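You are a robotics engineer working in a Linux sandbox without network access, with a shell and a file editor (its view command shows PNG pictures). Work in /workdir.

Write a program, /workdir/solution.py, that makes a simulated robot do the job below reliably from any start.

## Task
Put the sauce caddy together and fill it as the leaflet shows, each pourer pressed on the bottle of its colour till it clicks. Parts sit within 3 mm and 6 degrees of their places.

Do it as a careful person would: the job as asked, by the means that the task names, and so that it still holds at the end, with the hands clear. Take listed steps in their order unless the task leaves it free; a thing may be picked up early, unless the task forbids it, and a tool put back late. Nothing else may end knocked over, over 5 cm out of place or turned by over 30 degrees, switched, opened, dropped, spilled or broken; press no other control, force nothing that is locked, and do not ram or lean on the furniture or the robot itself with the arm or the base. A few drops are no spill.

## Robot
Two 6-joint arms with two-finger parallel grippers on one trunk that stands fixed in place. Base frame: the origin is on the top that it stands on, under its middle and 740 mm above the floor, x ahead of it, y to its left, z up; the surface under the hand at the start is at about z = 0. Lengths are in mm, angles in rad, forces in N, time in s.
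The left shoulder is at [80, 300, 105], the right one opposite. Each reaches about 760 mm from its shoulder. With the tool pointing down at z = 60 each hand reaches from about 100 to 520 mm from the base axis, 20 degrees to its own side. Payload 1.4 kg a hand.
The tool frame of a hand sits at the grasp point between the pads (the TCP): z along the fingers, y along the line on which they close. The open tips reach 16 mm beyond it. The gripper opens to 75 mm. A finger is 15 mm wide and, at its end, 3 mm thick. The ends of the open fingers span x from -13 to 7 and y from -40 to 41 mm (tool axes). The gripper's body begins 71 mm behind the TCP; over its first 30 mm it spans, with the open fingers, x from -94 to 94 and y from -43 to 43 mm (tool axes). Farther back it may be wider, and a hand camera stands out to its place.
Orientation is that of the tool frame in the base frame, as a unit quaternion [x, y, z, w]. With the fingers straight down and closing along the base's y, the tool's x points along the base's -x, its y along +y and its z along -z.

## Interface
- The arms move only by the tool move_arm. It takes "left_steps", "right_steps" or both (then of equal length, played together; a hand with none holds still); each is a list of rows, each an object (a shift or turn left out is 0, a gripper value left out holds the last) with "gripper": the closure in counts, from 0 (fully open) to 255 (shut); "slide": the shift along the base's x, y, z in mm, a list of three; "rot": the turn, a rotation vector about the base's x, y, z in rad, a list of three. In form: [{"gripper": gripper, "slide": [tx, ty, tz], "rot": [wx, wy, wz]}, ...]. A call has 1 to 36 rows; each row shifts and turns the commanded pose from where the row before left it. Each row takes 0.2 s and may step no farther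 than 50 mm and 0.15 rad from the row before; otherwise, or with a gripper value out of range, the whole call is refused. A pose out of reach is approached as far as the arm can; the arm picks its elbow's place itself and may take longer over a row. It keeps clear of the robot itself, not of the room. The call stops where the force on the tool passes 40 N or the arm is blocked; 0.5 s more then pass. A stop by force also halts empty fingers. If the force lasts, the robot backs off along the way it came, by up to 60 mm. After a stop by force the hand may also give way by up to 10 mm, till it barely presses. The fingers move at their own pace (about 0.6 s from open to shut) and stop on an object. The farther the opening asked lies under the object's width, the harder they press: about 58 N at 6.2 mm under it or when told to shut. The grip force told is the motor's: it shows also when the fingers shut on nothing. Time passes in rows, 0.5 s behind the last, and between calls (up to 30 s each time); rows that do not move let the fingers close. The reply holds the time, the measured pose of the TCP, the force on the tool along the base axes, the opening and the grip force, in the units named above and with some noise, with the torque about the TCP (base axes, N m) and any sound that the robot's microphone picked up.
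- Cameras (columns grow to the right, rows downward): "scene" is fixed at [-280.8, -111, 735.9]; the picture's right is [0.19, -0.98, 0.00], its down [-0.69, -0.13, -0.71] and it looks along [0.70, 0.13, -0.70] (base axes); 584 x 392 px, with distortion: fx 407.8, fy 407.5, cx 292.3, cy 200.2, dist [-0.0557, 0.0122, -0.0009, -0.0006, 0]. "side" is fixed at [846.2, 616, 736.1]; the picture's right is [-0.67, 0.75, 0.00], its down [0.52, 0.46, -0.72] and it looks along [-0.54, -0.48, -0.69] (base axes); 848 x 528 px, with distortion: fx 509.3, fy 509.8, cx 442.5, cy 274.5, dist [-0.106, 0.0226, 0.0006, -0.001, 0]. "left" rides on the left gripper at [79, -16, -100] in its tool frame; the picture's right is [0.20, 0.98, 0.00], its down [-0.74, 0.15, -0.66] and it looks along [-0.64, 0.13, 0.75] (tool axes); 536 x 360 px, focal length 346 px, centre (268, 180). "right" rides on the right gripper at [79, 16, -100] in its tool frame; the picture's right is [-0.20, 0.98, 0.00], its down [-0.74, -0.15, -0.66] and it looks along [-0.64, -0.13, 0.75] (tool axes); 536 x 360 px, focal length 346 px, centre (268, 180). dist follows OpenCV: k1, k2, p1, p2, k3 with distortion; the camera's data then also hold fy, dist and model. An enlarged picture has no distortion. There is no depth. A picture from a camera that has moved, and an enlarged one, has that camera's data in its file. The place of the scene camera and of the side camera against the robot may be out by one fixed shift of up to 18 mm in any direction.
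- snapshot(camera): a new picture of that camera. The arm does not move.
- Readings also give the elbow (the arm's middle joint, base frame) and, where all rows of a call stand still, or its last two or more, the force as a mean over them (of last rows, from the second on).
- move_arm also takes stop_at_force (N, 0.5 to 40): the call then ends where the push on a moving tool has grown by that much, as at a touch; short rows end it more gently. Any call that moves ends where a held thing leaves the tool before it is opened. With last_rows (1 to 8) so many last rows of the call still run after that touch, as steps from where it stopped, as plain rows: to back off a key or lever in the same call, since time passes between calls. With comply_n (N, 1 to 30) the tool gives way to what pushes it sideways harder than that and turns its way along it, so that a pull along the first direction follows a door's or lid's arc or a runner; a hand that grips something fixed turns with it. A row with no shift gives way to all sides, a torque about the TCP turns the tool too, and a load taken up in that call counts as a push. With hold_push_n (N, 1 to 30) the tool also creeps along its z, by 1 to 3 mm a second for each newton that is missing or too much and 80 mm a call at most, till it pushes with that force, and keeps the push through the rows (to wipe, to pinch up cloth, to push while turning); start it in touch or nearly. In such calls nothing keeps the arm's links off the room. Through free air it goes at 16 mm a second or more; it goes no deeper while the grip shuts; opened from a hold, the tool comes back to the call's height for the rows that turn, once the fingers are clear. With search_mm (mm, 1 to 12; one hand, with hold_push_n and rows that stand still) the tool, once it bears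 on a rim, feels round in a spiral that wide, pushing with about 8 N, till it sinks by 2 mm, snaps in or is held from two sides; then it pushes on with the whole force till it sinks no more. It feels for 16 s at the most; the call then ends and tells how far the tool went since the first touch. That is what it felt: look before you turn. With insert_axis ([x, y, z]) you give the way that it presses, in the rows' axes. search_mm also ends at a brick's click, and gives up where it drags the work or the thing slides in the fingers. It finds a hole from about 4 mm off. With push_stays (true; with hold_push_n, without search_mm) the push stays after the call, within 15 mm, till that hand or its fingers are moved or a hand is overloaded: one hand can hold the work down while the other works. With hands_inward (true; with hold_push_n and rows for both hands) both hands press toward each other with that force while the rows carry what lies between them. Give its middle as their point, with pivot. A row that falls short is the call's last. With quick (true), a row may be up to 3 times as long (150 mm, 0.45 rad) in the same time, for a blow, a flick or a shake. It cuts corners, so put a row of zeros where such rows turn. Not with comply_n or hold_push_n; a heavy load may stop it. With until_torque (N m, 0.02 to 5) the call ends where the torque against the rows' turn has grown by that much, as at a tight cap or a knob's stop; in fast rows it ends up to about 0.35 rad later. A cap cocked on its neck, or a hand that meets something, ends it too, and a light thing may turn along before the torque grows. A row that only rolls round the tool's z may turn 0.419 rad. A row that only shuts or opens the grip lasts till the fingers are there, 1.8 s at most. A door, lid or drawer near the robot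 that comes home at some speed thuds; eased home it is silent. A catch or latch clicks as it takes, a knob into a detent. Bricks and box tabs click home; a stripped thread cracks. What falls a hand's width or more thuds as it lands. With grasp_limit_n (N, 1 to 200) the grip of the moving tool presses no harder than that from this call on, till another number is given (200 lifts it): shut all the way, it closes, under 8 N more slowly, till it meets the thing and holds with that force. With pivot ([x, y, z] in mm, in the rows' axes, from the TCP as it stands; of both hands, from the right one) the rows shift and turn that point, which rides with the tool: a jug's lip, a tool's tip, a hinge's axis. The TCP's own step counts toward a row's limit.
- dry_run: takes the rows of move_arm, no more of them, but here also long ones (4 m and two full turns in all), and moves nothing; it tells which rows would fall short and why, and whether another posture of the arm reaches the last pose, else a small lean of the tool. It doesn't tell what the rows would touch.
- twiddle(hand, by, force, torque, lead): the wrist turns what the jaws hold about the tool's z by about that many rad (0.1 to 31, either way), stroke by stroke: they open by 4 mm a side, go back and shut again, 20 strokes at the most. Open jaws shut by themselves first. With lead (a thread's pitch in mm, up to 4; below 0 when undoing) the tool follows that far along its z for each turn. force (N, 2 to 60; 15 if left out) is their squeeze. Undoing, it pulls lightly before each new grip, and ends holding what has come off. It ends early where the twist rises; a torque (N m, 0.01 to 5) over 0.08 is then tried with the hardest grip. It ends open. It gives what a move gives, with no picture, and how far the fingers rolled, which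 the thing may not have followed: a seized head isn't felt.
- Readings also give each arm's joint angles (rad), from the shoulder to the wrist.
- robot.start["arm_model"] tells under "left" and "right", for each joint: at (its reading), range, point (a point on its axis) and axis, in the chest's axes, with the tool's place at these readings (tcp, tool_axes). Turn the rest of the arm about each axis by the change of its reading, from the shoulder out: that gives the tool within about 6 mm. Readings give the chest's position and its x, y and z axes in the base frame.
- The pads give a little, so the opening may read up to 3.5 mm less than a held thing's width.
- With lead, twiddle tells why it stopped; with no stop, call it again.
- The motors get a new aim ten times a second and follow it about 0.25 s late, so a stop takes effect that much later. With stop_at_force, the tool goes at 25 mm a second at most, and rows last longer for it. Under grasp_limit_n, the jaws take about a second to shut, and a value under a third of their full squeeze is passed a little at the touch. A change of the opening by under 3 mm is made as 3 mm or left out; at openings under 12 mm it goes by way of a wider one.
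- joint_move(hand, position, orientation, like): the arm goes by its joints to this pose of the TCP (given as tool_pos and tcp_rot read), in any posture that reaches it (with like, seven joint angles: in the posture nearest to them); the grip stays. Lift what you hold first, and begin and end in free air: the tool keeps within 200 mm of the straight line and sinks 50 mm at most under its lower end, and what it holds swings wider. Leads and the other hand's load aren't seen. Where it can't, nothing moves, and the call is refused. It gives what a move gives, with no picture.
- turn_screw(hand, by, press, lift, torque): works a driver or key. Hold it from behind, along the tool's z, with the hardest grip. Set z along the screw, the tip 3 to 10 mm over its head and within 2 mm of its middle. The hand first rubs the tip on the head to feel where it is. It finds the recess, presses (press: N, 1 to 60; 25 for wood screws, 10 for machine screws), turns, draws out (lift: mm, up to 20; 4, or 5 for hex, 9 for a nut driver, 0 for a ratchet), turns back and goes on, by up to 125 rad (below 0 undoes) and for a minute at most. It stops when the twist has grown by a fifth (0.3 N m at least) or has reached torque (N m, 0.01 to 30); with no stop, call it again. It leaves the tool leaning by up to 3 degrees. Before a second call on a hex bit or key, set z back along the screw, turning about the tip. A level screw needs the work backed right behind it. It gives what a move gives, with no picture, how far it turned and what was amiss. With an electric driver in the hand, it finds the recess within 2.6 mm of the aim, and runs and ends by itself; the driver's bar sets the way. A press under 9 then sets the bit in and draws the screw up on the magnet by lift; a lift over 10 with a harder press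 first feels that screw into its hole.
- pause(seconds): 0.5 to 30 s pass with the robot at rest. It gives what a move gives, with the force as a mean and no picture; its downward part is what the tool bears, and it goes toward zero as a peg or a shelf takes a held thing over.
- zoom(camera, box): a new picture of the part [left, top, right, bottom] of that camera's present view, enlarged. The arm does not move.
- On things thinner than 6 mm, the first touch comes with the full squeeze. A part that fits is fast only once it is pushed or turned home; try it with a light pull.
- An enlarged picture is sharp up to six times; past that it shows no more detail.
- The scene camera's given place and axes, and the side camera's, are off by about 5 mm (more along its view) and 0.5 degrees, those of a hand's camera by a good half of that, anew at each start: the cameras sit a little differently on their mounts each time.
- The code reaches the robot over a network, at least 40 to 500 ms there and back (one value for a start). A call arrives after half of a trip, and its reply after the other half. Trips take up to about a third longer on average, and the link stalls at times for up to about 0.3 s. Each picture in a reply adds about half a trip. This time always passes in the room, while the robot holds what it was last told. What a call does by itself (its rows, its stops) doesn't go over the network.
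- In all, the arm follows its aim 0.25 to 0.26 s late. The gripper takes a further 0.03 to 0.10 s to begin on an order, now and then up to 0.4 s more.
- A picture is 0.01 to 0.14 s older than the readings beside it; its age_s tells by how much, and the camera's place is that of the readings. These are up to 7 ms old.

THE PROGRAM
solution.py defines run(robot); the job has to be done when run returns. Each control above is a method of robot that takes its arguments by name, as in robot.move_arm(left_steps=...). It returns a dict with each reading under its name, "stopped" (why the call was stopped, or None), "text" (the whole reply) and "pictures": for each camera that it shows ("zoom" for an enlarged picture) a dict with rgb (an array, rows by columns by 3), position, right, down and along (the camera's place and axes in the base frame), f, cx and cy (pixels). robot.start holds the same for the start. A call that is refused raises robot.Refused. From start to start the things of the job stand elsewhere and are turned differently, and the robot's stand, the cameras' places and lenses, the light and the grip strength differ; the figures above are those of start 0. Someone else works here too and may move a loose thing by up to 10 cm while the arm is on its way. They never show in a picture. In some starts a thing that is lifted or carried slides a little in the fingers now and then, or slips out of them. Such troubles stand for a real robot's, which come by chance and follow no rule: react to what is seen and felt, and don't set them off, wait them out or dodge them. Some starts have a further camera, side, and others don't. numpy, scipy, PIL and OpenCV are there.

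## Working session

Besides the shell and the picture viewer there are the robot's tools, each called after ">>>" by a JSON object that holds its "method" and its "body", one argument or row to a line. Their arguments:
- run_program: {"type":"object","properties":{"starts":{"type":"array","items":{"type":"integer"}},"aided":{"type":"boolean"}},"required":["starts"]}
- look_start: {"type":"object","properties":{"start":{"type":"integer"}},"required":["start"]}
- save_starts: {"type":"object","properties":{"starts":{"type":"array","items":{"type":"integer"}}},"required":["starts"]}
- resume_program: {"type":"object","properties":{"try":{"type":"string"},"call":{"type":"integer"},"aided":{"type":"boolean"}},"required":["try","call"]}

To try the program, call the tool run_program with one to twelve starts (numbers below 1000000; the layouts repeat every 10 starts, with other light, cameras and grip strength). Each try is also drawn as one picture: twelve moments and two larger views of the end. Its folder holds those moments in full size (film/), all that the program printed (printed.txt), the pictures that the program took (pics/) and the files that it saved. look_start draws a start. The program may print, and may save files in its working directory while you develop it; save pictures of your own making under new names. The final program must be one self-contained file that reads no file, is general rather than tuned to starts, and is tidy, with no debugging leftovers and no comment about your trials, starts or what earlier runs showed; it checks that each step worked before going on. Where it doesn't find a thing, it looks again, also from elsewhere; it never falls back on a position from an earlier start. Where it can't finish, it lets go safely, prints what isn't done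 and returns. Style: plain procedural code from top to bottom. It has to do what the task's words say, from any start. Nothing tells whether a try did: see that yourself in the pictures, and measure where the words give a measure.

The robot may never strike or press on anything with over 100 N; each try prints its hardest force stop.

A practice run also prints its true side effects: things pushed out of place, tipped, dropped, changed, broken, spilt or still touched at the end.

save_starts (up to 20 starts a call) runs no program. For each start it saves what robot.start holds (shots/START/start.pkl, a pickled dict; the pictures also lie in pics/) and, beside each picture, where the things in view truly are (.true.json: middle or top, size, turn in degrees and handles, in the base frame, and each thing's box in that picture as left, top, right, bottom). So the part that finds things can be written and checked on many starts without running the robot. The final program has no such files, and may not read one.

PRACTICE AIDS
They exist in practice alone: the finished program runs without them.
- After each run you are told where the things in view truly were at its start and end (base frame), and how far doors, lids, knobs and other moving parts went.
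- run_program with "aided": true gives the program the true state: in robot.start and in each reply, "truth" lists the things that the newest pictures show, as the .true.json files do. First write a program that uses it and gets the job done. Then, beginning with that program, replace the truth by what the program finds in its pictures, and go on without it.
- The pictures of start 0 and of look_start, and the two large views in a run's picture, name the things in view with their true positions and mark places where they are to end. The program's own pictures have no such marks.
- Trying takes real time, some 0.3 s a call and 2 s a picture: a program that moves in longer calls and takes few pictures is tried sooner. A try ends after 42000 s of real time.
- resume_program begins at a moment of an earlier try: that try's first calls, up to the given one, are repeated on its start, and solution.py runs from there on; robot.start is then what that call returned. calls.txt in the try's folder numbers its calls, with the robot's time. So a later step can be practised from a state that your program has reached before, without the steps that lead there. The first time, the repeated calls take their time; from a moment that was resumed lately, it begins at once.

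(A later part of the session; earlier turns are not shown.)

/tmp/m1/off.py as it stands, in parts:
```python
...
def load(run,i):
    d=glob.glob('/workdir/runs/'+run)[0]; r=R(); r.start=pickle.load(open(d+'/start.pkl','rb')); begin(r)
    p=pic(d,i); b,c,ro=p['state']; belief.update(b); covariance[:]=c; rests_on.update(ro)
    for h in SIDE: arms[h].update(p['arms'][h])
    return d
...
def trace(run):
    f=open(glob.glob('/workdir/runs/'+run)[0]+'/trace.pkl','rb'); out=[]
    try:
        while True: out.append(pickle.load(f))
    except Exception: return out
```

View /tmp/sb_201_734.png

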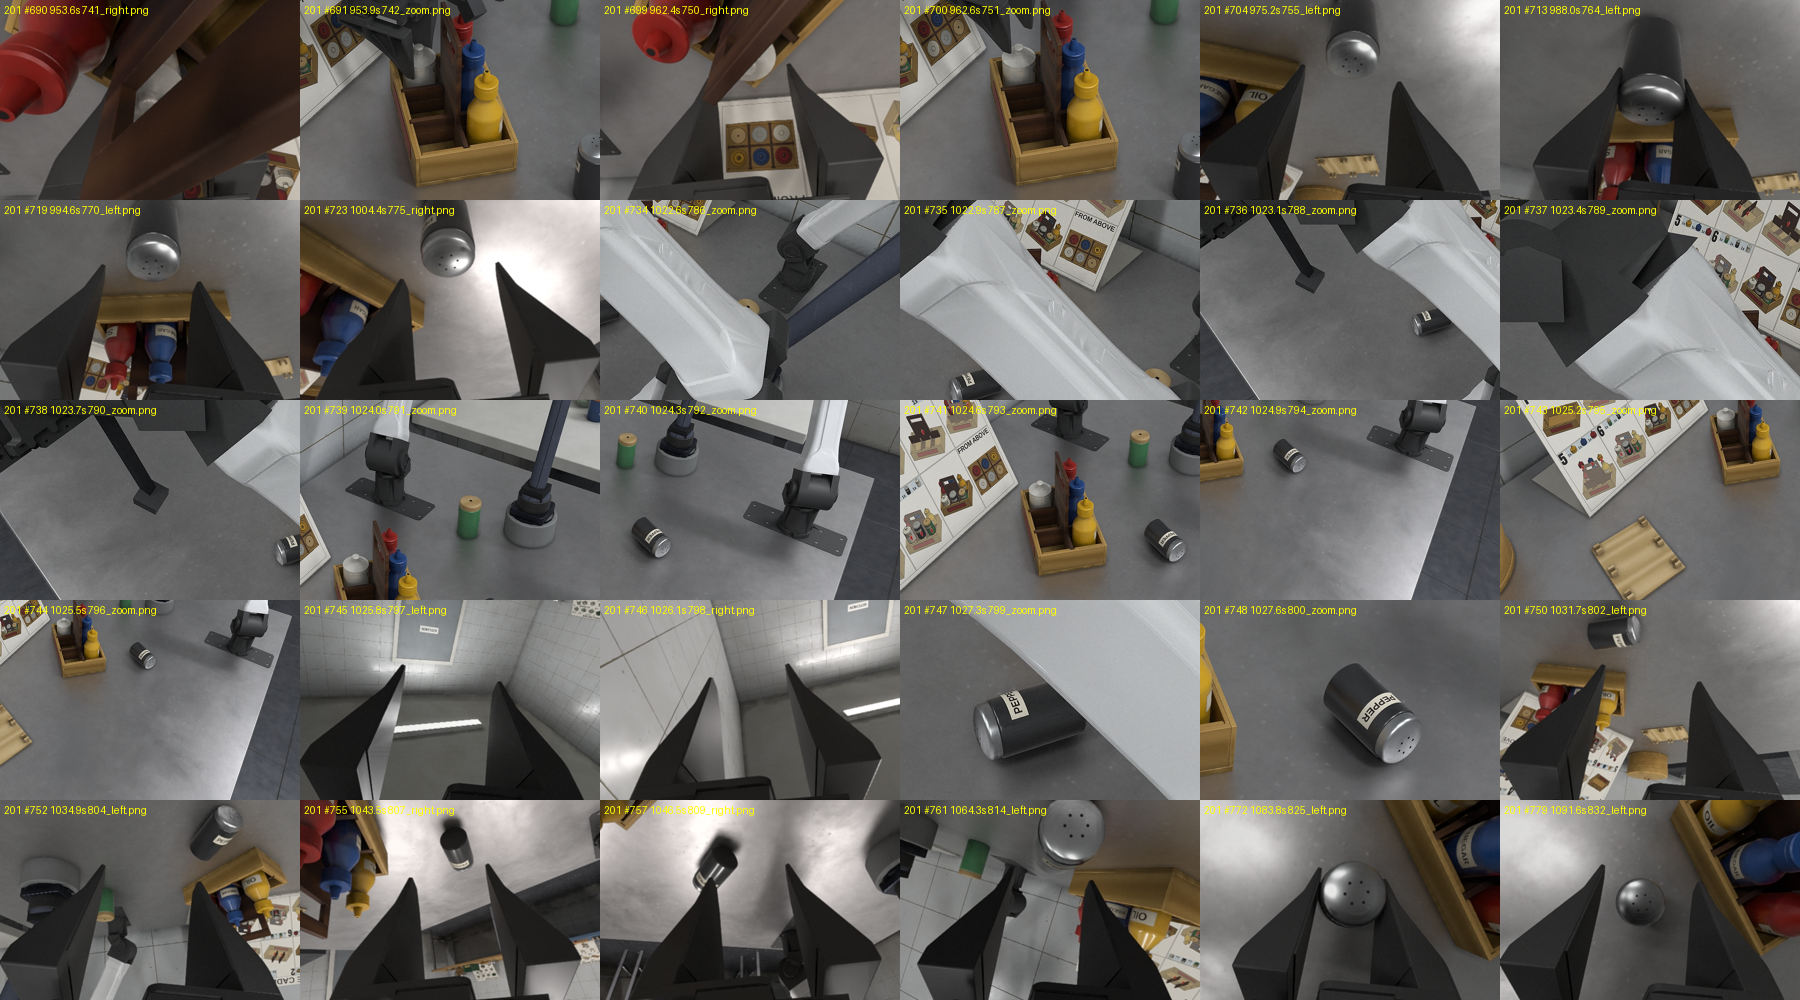

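View /tmp/sb_202_622.png

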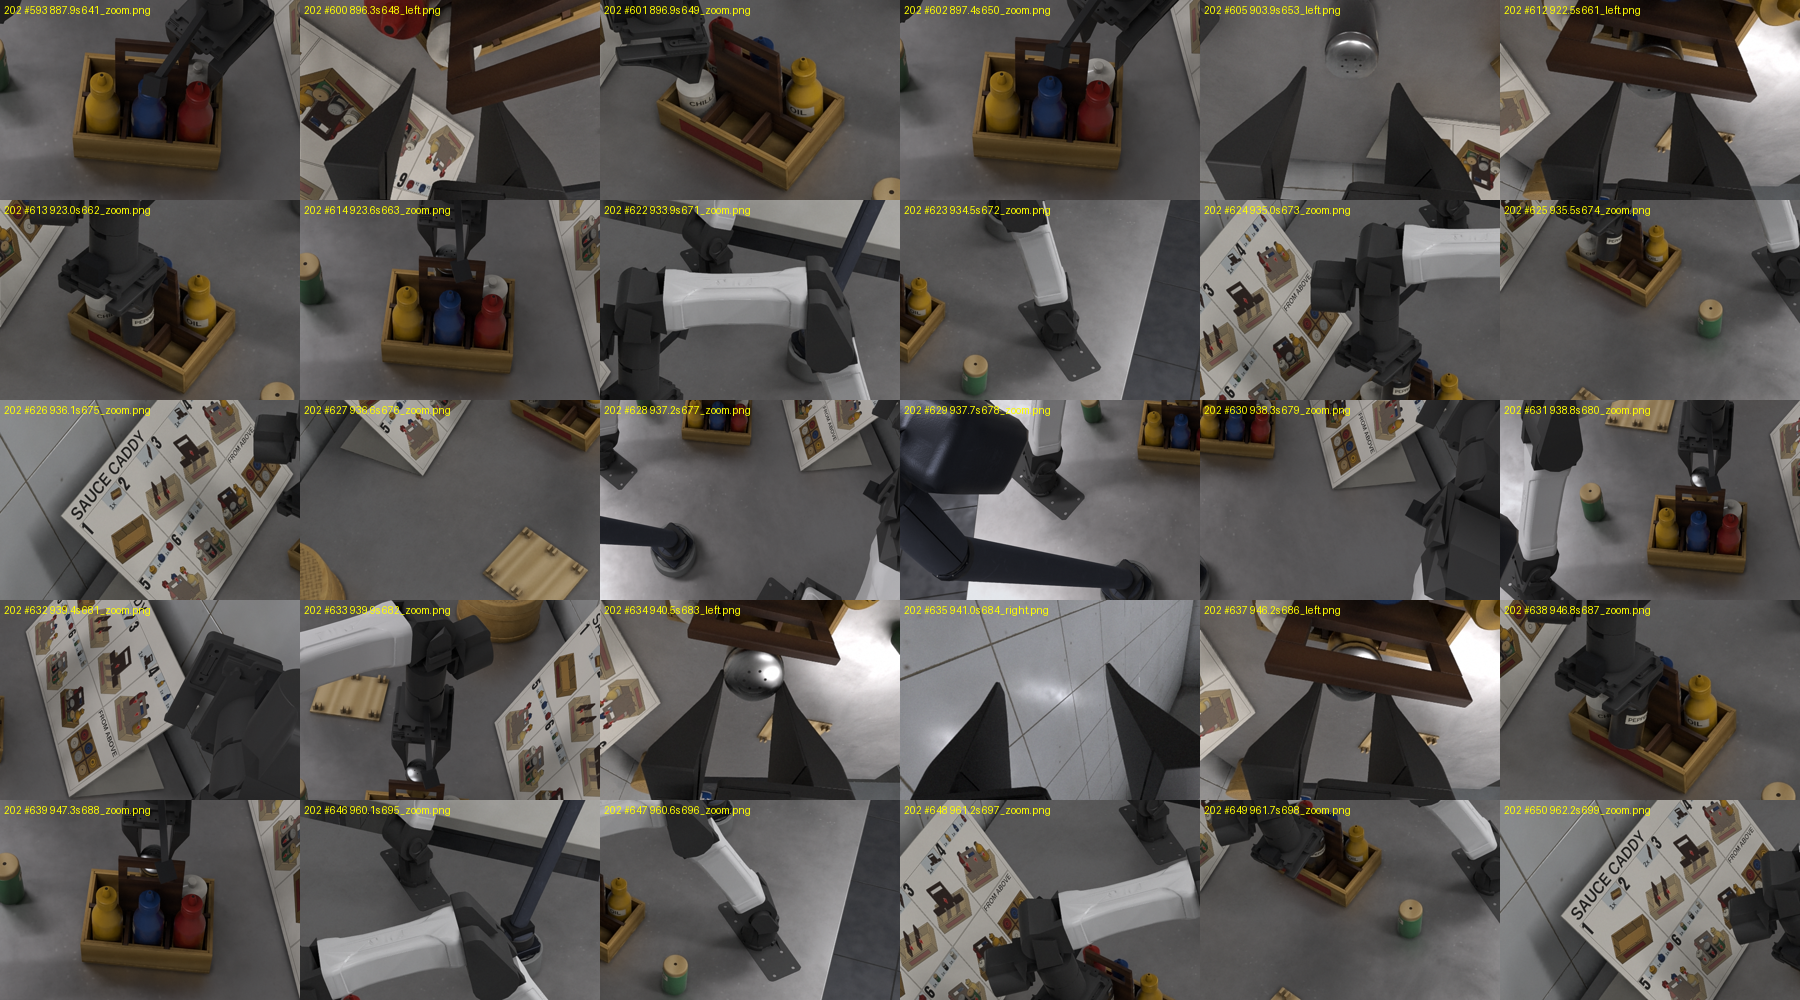

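View /tmp/sb_208_538.png

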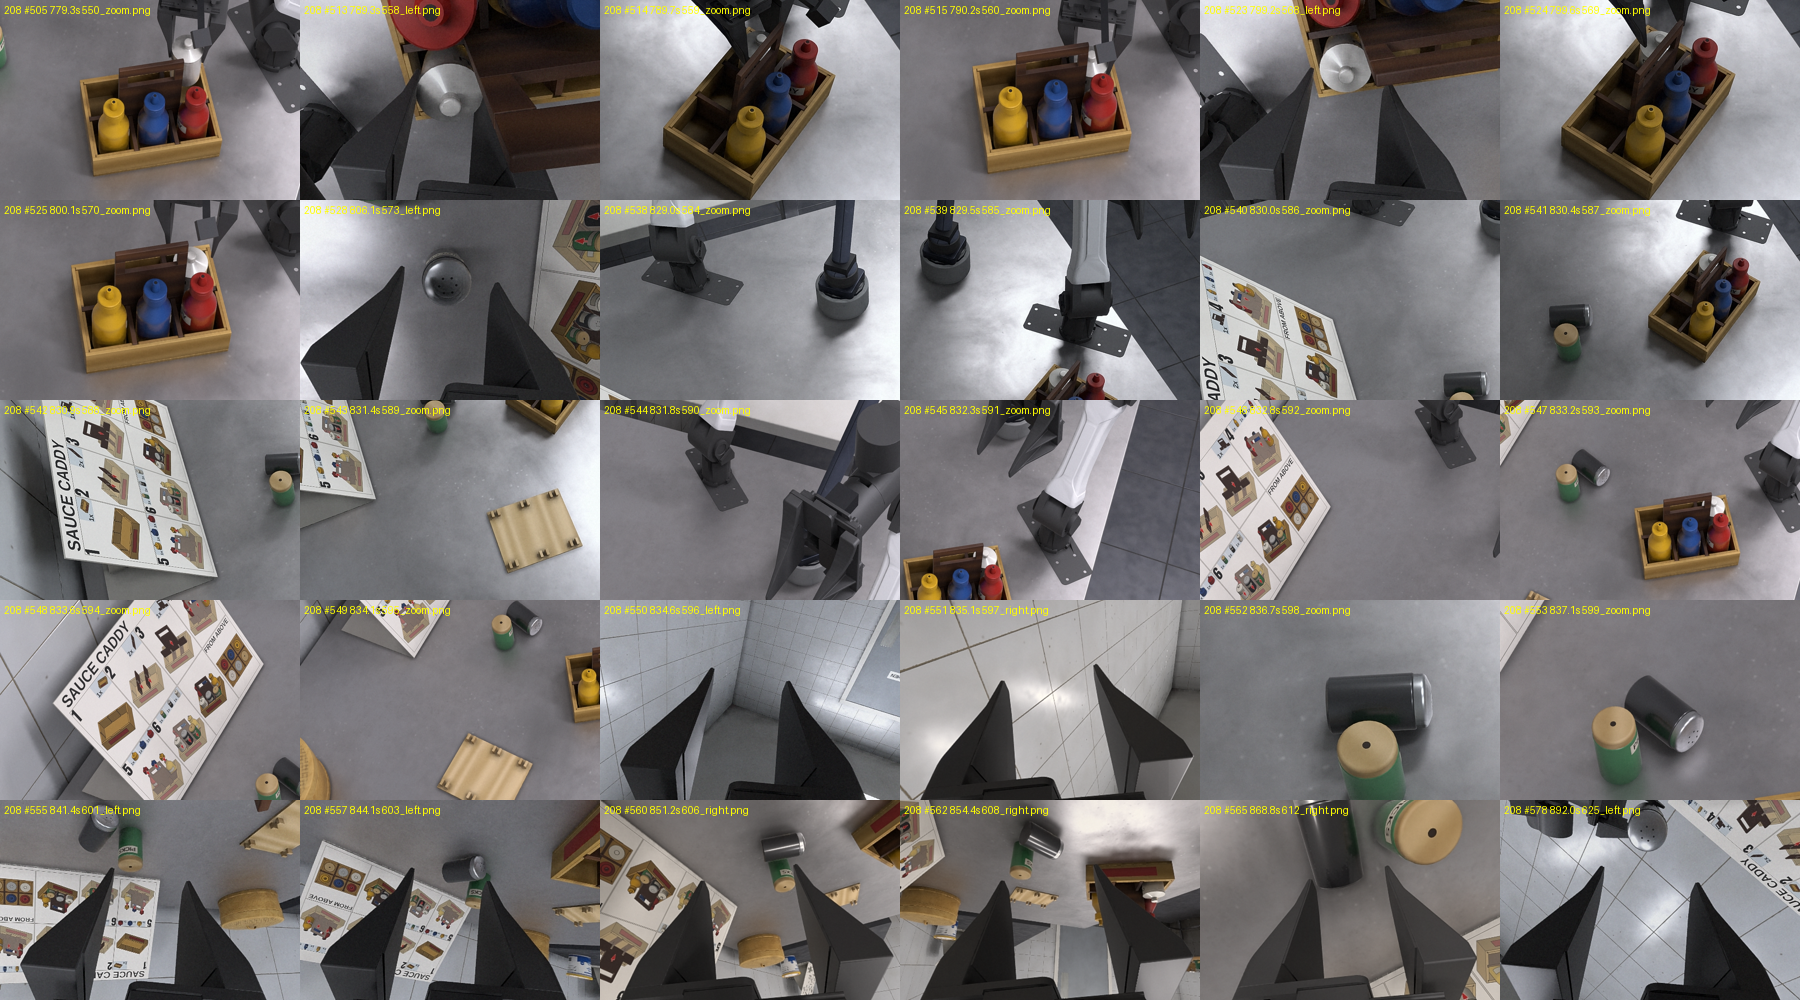

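View /tmp/sb_210_465.png

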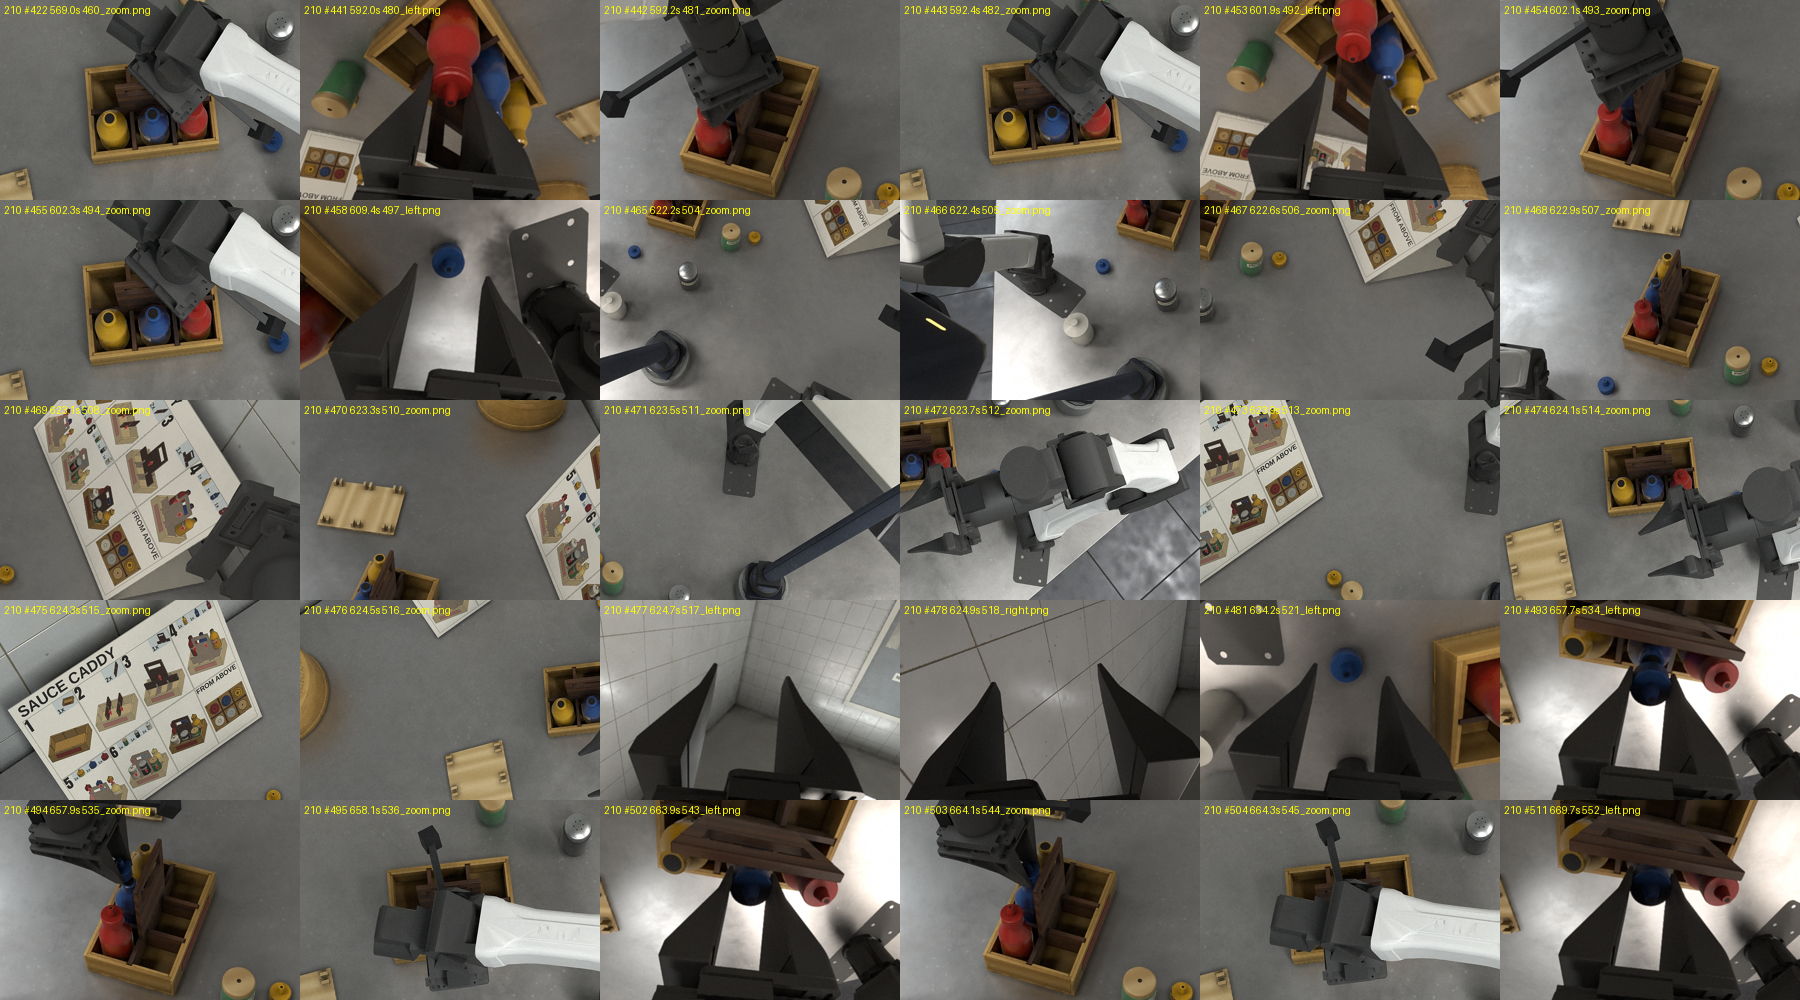

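```bash
cd /workdir; grep -l "slipped out" runs/0[12]*/printed.txt runs/030*/printed.txt | tr '\n' ' '; echo; for f in $(grep -l "slipped out" runs/028*/printed.txt runs/029*/printed.txt runs/030*/printed.txt); do echo "=== $f"; grep -n -B7 -m1 "slipped out" $f | cut -c1-260; done; sed -n 1235,1275p solution.py; sed -n 2055,2125p solution.py
```

```text
        note_angles(hand, angles_for(hand, read)[0])


def send(hand, poses, **options):
    """Command the tool through poses, as it reads them. False if it was stopped on the way."""
    arm = arms[hand]
    for first in range(0, len(poses), 36):
        part = np.array([arm["aim"], *poses[first:first + 36]])
        rows = [{"slide": step[:3].tolist(), "rot": step[3:].tolist()} for step in between(part[:-1], part[1:])]
        reply = call("move_arm", **{hand + "_steps": rows}, **options)
        note(reply)
        stopped = reply["stopped"] or any("out of reach" in key for key in reply)
        if stopped:
            line = glide(part[0], part[-1], 200) if "row's line" in str(reply["stopped"]) else arm["read"][None]
            arm["aim"] = line[length(line[:, :3, 3] - arm["read"][:3, 3]).argmin()]
        else:
            arm["aim"] = part[-1]
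        held = held_by(hand)
        if held and ("left the tool" in str(reply["stopped"]) or arm["opening"] < 3):
            lose(held)
            set_opening(hand, MODELS[held]["grip"] + SPARE_TO_LET_GO)
            raise Setback(f"the {held} slipped out")
        if stopped:
            return False
    return True


def shun(hand):
    """Keep away from the posture at which an arm has just been stopped."""
    arms[hand]["stopped at"].append(landmarks(hand, true_angles(hand, arms[hand])))


def trim(hand, share):
    """Allow for a share of how far the tool rests from its command; the next move makes it good."""
    arm = arms[hand]
    arm["aim"] = stepped(arm["aim"], share * between(arm["aim"], arm["read"]))


def set_opening(hand, opening, **options):
    counts = int(np.clip(round(255 * (1 - opening / 75)), 0, 255))
    note(call("move_arm", **{hand + "_steps": [{"gripper": counts}]}, **options))
    """A picture of a thing from near by."""
    return view_of(hand, apply(pose_of(name), MODELS[name]["skin"]), 170, 380, 30)


# ------------------------------------------------------------------ handling things

def take_hold(name, hand, grasp):
    """Close a hand on a thing; the grasp is the tool's pose in the thing's frame."""
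    carrier, width = rests_on[name], width_at(name, grasp)
    park(OTHER[hand])
    set_opening(hand, width + spare_for(name))
    need(travel(hand, solve(hand, backed_off(name, carrier, pose_of(name) @ grasp))[0]), f"no way to the {name}")
    unsettle(name)
    names = [other for other in (carrier, name) if other in MODELS]
    need(look(hand, names, name in BOARDS or carrier in SIDE), f"the {name} is not where it was")
    slide_to(hand, backed_off(name, carrier, pose_of(name) @ grasp))
    reached = slide_to(hand, pose_of(name) @ grasp, 5, stop_at_force=12)
    if reached:
        settle(hand, pose_of(name) @ grasp, 0.6)
        if width != MODELS[name]["grip"]:  # for a board's edges the fingertips go down to what it lies on
            slide_to(hand, pose_of(name) @ grasp @ shift(0, 0, 9), 1.5, stop_at_force=6)
        set_opening(hand, 0, grasp_limit_n=40 if name in BOTTLES + POTS else 200)
    else:
        shun(hand)
    if not (reached and width - 5 < arms[hand]["opening"] < width + 3):
        rig["doubtful"].add(name)
        let_go(name, hand, width)
        raise Setback(f"the fingers missed the {name}")


def let_go(name, hand, width):
    set_opening(hand, width + spare_for(name))
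    if arms[hand]["opening"] < width + spare_for(name) - 2:  # the fingers bear on something and would drag it along
        set_opening(hand, (width + arms[hand]["opening"]) / 2)
    slide_to(hand, backed_off(name, rests_on[name], pose_of(hand)), 8)


def grasp_thing(name, hand, grasp):
    """Take hold of a thing so that it moves with the hand from now on."""
    take_hold(name, hand, grasp)
    off = to_step(inv(pose_of(hand)) @ pose_of(name) @ grasp) * (1, 0, 1, 0, 1, 0)
    put(name, hand, from_step(off) @ inv(grasp), sigmas(0.55, 0.35))


def pick_up(name, hand, tool, height):
    """Take a thing with the tool at this pose, and lift it."""
    grasp_thing(name, hand, inv(pose_of(name)) @ tool)
    need(slide_to(hand, shift(0, 0, height) @ pose_of(hand), 6), f"the {name} did not come up")


def hand_over(name):
    """Pass a held thing to the other hand, which takes it so that it can set it upright."""
    giver, hold = rests_on[name], inv(belief[name])
    cost, pose, grasp = best_handover(name, giver, hold)
    need(cost < np.inf, f"the {name} can't be set down as it is held")
    need(travel(giver, solve(giver, pose @ hold)[0]), f"no way for the {name}")
    unsettle(name, 2)
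    grasp_thing(name, OTHER[giver], grasp)
    let_go(name, giver, width_at(name, hold))
    park(giver)


def tool_over(name, carrier, place, height, aside=(0, 0)):
    """The pose of the tool that has the thing in it this high above a place on a carrier."""
    return shift(*aside, height) @ pose_of(carrier) @ place @ inv(belief[name])


def height_over(name, carrier, place):
    return pose_of(name)[2, 3] - (pose_of(carrier) @ place)[2, 3]
```

```bash
cd /workdir; grep -il "slip\|left the tool" runs/0*/printed.txt | tr '\n' ' '; echo; for f in $(grep -il "slip\|left the tool" runs/02[0489]*/printed.txt runs/030*/printed.txt); do echo "=== $f"; grep -n -i -B6 -m1 "slip\|left the tool" $f | cut -c1-300; done 2>/dev/null | head -120; ls runs/030_start150; cat lg.sh
```

```text
calls.txt
dbg.txt
end.pkl
film
film.png
marks.pkl
p000.pkl
p001.pkl
p002.pkl
p003.pkl
p004.pkl
p005.pkl
p006.pkl
p007.pkl
p008.pkl
p009.pkl
p010.pkl
p011.pkl
p012.pkl
p013.pkl
p014.pkl
p015.pkl
p016.pkl
p017.pkl
p018.pkl
p019.pkl
p020.pkl
p021.pkl
p022.pkl
p023.pkl
p024.pkl
p025.pkl
p026.pkl
p027.pkl
p028.pkl
p029.pkl
p030.pkl
p031.pkl
p032.pkl
p033.pkl
p034.pkl
p035.pkl
p036.pkl
p037.pkl
p038.pkl
p039.pkl
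p040.pkl
p041.pkl
p042.pkl
p043.pkl
p044.pkl
p045.pkl
p046.pkl
p047.pkl
p048.pkl
p049.pkl
p050.pkl
p051.pkl
p052.pkl
p053.pkl
p054.pkl
p055.pkl
p056.pkl
p057.pkl
p058.pkl
p059.pkl
p060.pkl
p061.pkl
p062.pkl
p063.pkl
p064.pkl
p065.pkl
p066.pkl
p067.pkl
p068.pkl
p069.pkl
p070.pkl
p071.pkl
p072.pkl
p073.pkl
p074.pkl
p075.pkl
p076.pkl
p077.pkl
p078.pkl
p079.pkl
p080.pkl
p081.pkl
p082.pkl
p083.pkl
p084.pkl
p085.pkl
p086.pkl
p087.pkl
p088.pkl
p089.pkl
p090.pkl
p091.pkl
p092.pkl
p093.pkl
p094.pkl
p095.pkl
p096.pkl
p097.pkl
p098.pkl
p099.pkl
p100.pkl
p101.pkl
p102.pkl
p103.pkl
p104.pkl
p105.pkl
p106.pkl
p107.pkl
p108.pkl
p109.pkl
p110.pkl
p111.pkl
p112.pkl
p113.pkl
p114.pkl
p115.pkl
p116.pkl
p117.pkl
p118.pkl
p119.pkl
p120.pkl
p121.pkl
p122.pkl
p123.pkl
p124.pkl
p125.pkl
p126.pkl
p127.pkl
p128.pkl
p129.pkl
p130.pkl
p131.pkl
p132.pkl
p133.pkl
p134.pkl
p135.pkl
p136.pkl
p137.pkl
p138.pkl
p139.pkl
p140.pkl
p141.pkl
p142.pkl
p143.pkl
p144.pkl
p145.pkl
p146.pkl
p147.pkl
p148.pkl
p149.pkl
p150.pkl
p151.pkl
p152.pkl
p153.pkl
p154.pkl
p155.pkl
p156.pkl
p157.pkl
p158.pkl
p159.pkl
p160.pkl
p161.pkl
p162.pkl
p163.pkl
p164.pkl
p165.pkl
p166.pkl
p167.pkl
p168.pkl
p169.pkl
p170.pkl
p171.pkl
p172.pkl
p173.pkl
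p174.pkl
p175.pkl
p176.pkl
p177.pkl
p178.pkl
p179.pkl
p180.pkl
p181.pkl
p182.pkl
p183.pkl
p184.pkl
p185.pkl
p186.pkl
p187.pkl
p188.pkl
p189.pkl
p190.pkl
p191.pkl
p192.pkl
p193.pkl
p194.pkl
p195.pkl
p196.pkl
p197.pkl
p198.pkl
p199.pkl
p200.pkl
p201.pkl
p202.pkl
p203.pkl
p204.pkl
p205.pkl
p206.pkl
p207.pkl
p208.pkl
p209.pkl
p210.pkl
p211.pkl
p212.pkl
p213.pkl
p214.pkl
p215.pkl
p216.pkl
p217.pkl
p218.pkl
p219.pkl
p220.pkl
p221.pkl
pics
printed.txt
solution.py
start.pkl
survey.pkl
trace.pkl
#!/bin/bash
# lg.sh run [pattern] : log after the survey, without observations
sed -n '/< survey/,$p' /workdir/runs/$1/dbg.txt | grep -vE "  obs |[<>] (travel|view_of|line_up)|< (pick_up|set_down)|^ *File|\^\^|offset" | grep -E "${2:-.}" | sed 's/  */ /g' | cut -c1-${W:-150}
```

```bash
cd /workdir; grep -i "left the tool" runs/0*/dbg.txt | cut -c1-170; echo; for f in $(grep -il "left the tool" runs/030*/dbg.txt); do echo "=== $f"; grep -n -i -B14 -A2 -m1 "left the tool" $f | grep -v " obs " | sed 's/  */ /g' | cut -c1-260; done 2>/dev/null | head -70; python3 - <<'EOF'
import pickle
t=pickle.load(open('/workdir/runs/030_start150/trace.pkl','rb'))
print(type(t),len(t)); x=t[300]; print(type(x), [ (type(y), list(y.keys()) if isinstance(y,dict) else y) for y in x] if isinstance(x,(list,tuple)) else x.keys())
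EOF
```

```text
runs/020_start56/dbg.txt: 267 STOPPED stopped in row 3 (left hand): the held thing left the tool; the commanded pose is now the measured one
runs/020_start60/dbg.txt: 799 STOPPED stopped in row 5 (left hand): the held thing left the tool; the commanded pose is now the measured one
runs/025_start82/dbg.txt: 454 STOPPED stopped in row 18 (left hand): the held thing left the tool; the commanded pose is now the measured one
runs/026_start16/dbg.txt:2418 STOPPED stopped in row 17 (right hand): the held thing left the tool; the commanded pose is now the measured one
runs/027_start20/dbg.txt: 650 STOPPED stopped in row 6 (left hand): the held thing left the tool; the commanded pose is now the measured one
runs/027_start23/dbg.txt: 989 STOPPED stopped in row 8 (left hand): the held thing left the tool; the commanded pose is now the measured one
runs/028_start113/dbg.txt: 192 STOPPED stopped in row 10 (left hand): the held thing left the tool; the commanded pose is now the measured one
runs/028_start121/dbg.txt:1044 STOPPED stopped in row 10 (left hand): the held thing left the tool; the commanded pose is now the measured one
runs/029_start135/dbg.txt:1692 STOPPED stopped in row 8 (left hand): the held thing left the tool; the commanded pose is now the measured one
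runs/030_start151/dbg.txt: 196 STOPPED stopped in row 8 (right hand): the held thing left the tool; the commanded pose is now the measured one
runs/030_start155/dbg.txt: 979 STOPPED stopped in row 8 (left hand): the held thing left the tool; the commanded pose is now the measured one

=== runs/030_start151/dbg.txt
279- 147 > drag caddy
280- 147 plan drag caddy right cost 2.7 ['chilli pot'] [-97.4 -51.8 0. 0. 0. 13.9]
281- 147 > put_aside chilli pot
282- 147 plan chilli pot right cost 0.4 tilt 10
283- 147 > pick_up chilli pot right
284- 147 > travel left
285- 183 < travel True cpu 0.0
286- 184 > travel right
287- 187 < travel True cpu 0.0
289- 193 gripped chilli pot width 43.9 force 34.7
290- 194 < pick_up None cpu 0.2
291- 194 > lead_in chilli pot
292- 194 > travel right
293: 196 STOPPED stopped in row 8 (right hand): the held thing left the tool; the commanded pose is now the measured one
294- 196 > lose chilli pot
295- 196 < lose None cpu 0.0
=== runs/030_start155/dbg.txt
913- 956 placed yellow bottle bel [-0.3 -0.4 0. ] lean 0.2 true [ 0.1 -0.2 -0.2] tilt 0 0
914- 956 < set_down None cpu 0.8
915- 956 plan chilli pot left cost 1.3 tilt 20
916- 956 > pick_up chilli pot left
917- 956 > travel right
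918- 962 < travel True cpu 0.0
919- 963 > travel left
920- 968 < travel True cpu 0.0
922- 975 gripped chilli pot width 44.0 force 32.0
923- 976 < pick_up None cpu 0.2
924- 976 > lead_in chilli pot caddy
925- 976 > travel left
926- 979 JUMP chilli pot [-80.7 -38.7 -88.3] on left at [201.0, 59.0, 22.0] tilt 89
927: 979 STOPPED stopped in row 8 (left hand): the held thing left the tool; the commanded pose is now the measured one
928- 979 > lose chilli pot
929- 979 < lose None cpu 0.0
<class 'tuple'> 4Traceback (most recent call last):
  File "<stdin>", line 3, in <module>
IndexError: tuple index out of range
```

```bash
cd /workdir; cat build.sh; ls src; cat src/extra_fake.py; printf 'def run(robot):\n    print(robot.start["text"])\n' > solution.py
```

```text
#!/bin/bash
# build.sh [dbg] [extra file]
cd /workdir/src
if [ "$1" = dbg ]; then cat [a-z]_*.py $2 dbg.py > ../solution.py; else cat [a-z]_*.py | grep -vE '^\s*(say|relative)\(' | python3 -c "
import sys,re
print(re.sub(r'\n{4,}','\n\n\n',sys.stdin.read()).rstrip())" > ../solution.py; fi
cat [a-z]_*.py > ../dev/lib.py
python3 -m py_compile ../solution.py
a_head.py
b_things.py
c_arms.py
d_belief.py
dbg.py
e_vision.py
extra_body.py
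extra_drop.py
extra_fake.py
extra_models.py
extra_peck.py
extra_probe.py
extra_servo.py
extra_spill.py
f_motion.py
g_survey.py
h_plan.py
i_skills.py
z_run.py


NO_SIDE = range(70, 100)
FAKES = {81: {('lead_in', 'first divider'): ('caddy', 60, -50, 0.25), ('pick_up', 'blue pourer'): ('blue pourer', -50, 70, 0)},
         82: {('pick_up', 'second divider'): ('holder', -30, 70, -0.2), ('pick_up', 'pepper shaker'): ('pepper shaker', 70, 50, 0)},
         85: {('lead_in', 'blue bottle'): ('caddy', -70, 40, -0.3), ('pick_up', 'chilli pot'): ('chilli pot', 70, -50, 0)},
         88: {('lead_in', 'yellow pourer'): ('caddy', 20, -25, 0.05)}}
def _fake(fn):
    f = globals()[fn]
    def g(name, *a, **k):
        r = FAKES.get(_S, {}).pop((fn, name), None)
        if r: say('FAKE', r); belief[r[0]] = shift(r[1], r[2], 0) @ belief[r[0]] @ rot(Z, r[3])
        return f(name, *a, **k)
    globals()[fn] = g
_fake('lead_in'); _fake('pick_up')
```

>>> {"method": "resume_program", "body": {
  "try": "031_start208",
  "call": 534
}}

```text
start 208: the program ran to its end; ended at 819 s after 0 calls; force stops 0; side effects: none; picture: runs/032_start208/film.png
truly, at the start (base frame, mm): caddy middle [293.0, 331.0, 23.0], turned -14.0 degrees; divider middle [566.0, 444.0, 25.0], turned -139.0 degrees; divider middle [605.0, 399.0, 25.0], turned -139.0 degrees; handle board middle [645.0, 354.0, 80.0], turned -139.0 degrees; soy bottle middle [185.0, -228.0, 52.0], turned 48.0 degrees; vinegar bottle middle [400.0, -38.0, 52.0], turned -152.0 degrees; oil bottle middle [390.0, 84.0, 52.0], turned -141.0 degrees; chilli pot middle [241.0, 0.0, 39.0], turned 52.0 degrees; pepper shaker middle [446.0, 29.0, 39.0], turned 134.0 degrees; toothpick pot middle [470.0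, 131.0, 35.0], turned -105.0 degrees; red pourer middle [170.0, 98.0, 15.0], turned -116.0 degrees; blue pourer middle [345.0, -130.0, 15.0], turned 115.0 degrees; yellow pourer middle [268.0, 137.0, 15.0], turned 103.0 degrees; divider holder middle [605.0, 399.0, 9.0], turned -139.0 degrees; leaflet middle [584.0, -125.0, 133.0], turned -136.0 degrees
truly, at the end (base frame, mm): caddy middle [294.0, 331.0, 23.0], turned -14.0 degrees; divider middle [266.0, 339.0, 26.0], turned -104.0 degrees; divider middle [323.0, 325.0, 26.0], turned -104.0 degrees; handle board middle [295.0, 331.0, 81.0], turned 166.0 degrees; soy bottle middle [246.0, 374.0, 58.0], turned 74.0 degrees; vinegar bottle middle [302.0, 359.0, 58.0], turned -82.0 degrees; oil bottle middle [357.0, 345.0, 58.0], turned -75.0 degrees; chilli pot middle [230.0, 319.0, 45.0], turned 98.0 degrees; pepper shaker middle [410.0, 107.0, 22.0], turned -154.0 degrees; toothpick pot middle [470.0, 131.0, 35.0], turned -105.0 degrees; red pourer middle [246.0, 374.0, 112.0], turned -30.0 degrees; blue pourer middle [302.0, 359.0, 112.0], turned -119.0 degrees; yellow pourer middle [357.0, 345.0, 112.0], turned 149.0 degrees; leaflet middle [584.0, -125.0, 133.0], turned -136.0 degrees; divider holder middle [606.0, 398.0, 9.0], turned -139.0 degrees
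time: 818.4
left_tool_pos: [371.1, 60.2, 90.5]
left_tcp_rot: [0.92, 0.333, 0.197, -0.062]
left_force: [-0.6, 3.0, -0.1]
left_wrist_torque: [-0.05, 0.01, 0.01]
left_width: 0.0
left_grasp_force: 44.2
left_joint angles: [0.934, 0.443, 0.0, 1.545, 1.159, 1.988, -1.511]
left_elbow: [139.0, 193.1, 342.9]
right_tool_pos: [281.0, -256.9, 474.8]
right_tcp_rot: [-0.038, 0.773, 0.082, 0.627]
right_force: [0.3, -0.1, -0.4]
right_wrist_torque: [-0.01, 0.02, -0.01]
right_width: 65.8
right_grasp_force: 0.0
right_joint angles: [0.173, -0.501, 0.0, 1.173, 1.1, 1.564, 0.08]
right_elbow: [-45.1, -318.1, 337.0]
left joints allow a turn about the tool's z of: [0.524, -3.665]
chest position: [-0.0, 0.1, 105.1]
chest axes: [[1.0, 0.0, 0.0], [0.0, 1.0, 0.0], [0.0, 0.0, 1.0]]
stopped in row 9 (left hand): the held thing left the tool; the commanded pose is now the measured one
```

>>> {"method": "resume_program", "body": {
  "try": "031_start201",
  "call": 730
}}

```text
start 201: the program ran to its end; ended at 1016 s after 0 calls; force stops 0; side effects: none; picture: runs/033_start201/film.png
truly, at the start (base frame, mm): caddy middle [453.0, -60.0, 23.0], turned 30.0 degrees; divider middle [747.0, -49.0, 25.0], turned 166.0 degrees; divider middle [732.0, -108.0, 25.0], turned 166.0 degrees; handle board middle [717.0, -166.0, 80.0], turned 166.0 degrees; soy bottle middle [89.0, -8.0, 52.0], turned -177.0 degrees; vinegar bottle middle [249.0, 49.0, 52.0], turned -118.0 degrees; oil bottle middle [201.0, -106.0, 52.0], turned -159.0 degrees; chilli pot middle [273.0, -204.0, 39.0], turned -128.0 degrees; pepper shaker middle [365.0, 96.0, 39.0], turned 12.0 degrees; toothpick pot middle [71.0, -101.0, 35.0], turned -26.0 degrees; red pourer middle [272.0, 159.0, 15.0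], turned 152.0 degrees; blue pourer middle [544.0, 77.0, 15.0], turned 118.0 degrees; yellow pourer middle [272.0, -36.0, 15.0], turned 123.0 degrees; leaflet middle [514.0, -360.0, 133.0], turned -178.0 degrees; divider holder middle [732.0, -108.0, 9.0], turned 166.0 degrees
truly, at the end (base frame, mm): caddy middle [373.0, -108.0, 23.0], turned 48.0 degrees; divider middle [353.0, -130.0, 26.0], turned 138.0 degrees; divider middle [392.0, -86.0, 26.0], turned 138.0 degrees; handle board middle [372.0, -108.0, 81.0], turned -132.0 degrees; soy bottle middle [312.0, -132.0, 58.0], turned -79.0 degrees; vinegar bottle middle [351.0, -88.0, 58.0], turned -170.0 degrees; oil bottle middle [390.0, -43.0, 58.0], turned -131.0 degrees; chilli pot middle [354.0, -171.0, 45.0], turned -130.0 degrees; pepper shaker middle [289.0, 76.0, 22.0], turned -24.0 degrees; toothpick pot middle [71.0, -101.0, 35.0], turned -26.0 degrees; red pourer middle [312.0, -132.0, 112.0], turned 90.0 degrees; blue pourer middle [351.0, -88.0, 112.0], turned 76.0 degrees; yellow pourer middle [390.0, -43.0, 112.0], turned 100.0 degrees; leaflet middle [514.0, -360.0, 133.0], turned -178.0 degrees
time: 1016.1
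left_tool_pos: [295.5, 397.0, 464.5]
left_tcp_rot: [-0.135, 0.754, 0.135, 0.628]
left_force: [0.5, -0.8, -0.9]
left_wrist_torque: [0.0, 0.03, 0.02]
left_width: 65.7
left_grasp_force: 0.0
left_joint angles: [-0.379, -0.506, 0.0, 1.306, 0.946, 1.58, -0.035]
left_elbow: [-40.0, 259.9, 336.2]
right_tool_pos: [280.0, -2.7, 163.8]
right_tcp_rot: [-0.216, 0.963, 0.095, 0.131]
right_force: [-0.9, -1.5, -0.7]
right_wrist_torque: [0.0, -0.02, 0.0]
right_width: 5.3
right_grasp_force: 0.0
right_joint angles: [0.888, 0.234, 0.0, 1.407, 1.175, 1.585, 0.447]
right_elbow: [111.2, -236.8, 362.1]
right joints allow a turn about the tool's z of: [1.571, -2.618]
chest position: [0.1, -0.1, 104.9]
chest axes: [[1.0, 0.0, 0.0], [0.0, 1.0, 0.0], [0.0, 0.0, 1.0]]
stopped in row 8 (right hand): the held thing left the tool; the commanded pose is now the measured one
```

```bash
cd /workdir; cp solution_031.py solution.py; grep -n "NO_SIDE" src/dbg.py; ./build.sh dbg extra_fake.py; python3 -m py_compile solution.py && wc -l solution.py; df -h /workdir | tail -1
```

```text
90:        if _S in globals().get('NO_SIDE', ()): s.start['pictures'] = {k: v for k, v in r.start['pictures'].items() if k != 'side'}
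2637 solution.py
/dev/vda        252G   23G   60G  28% /
```

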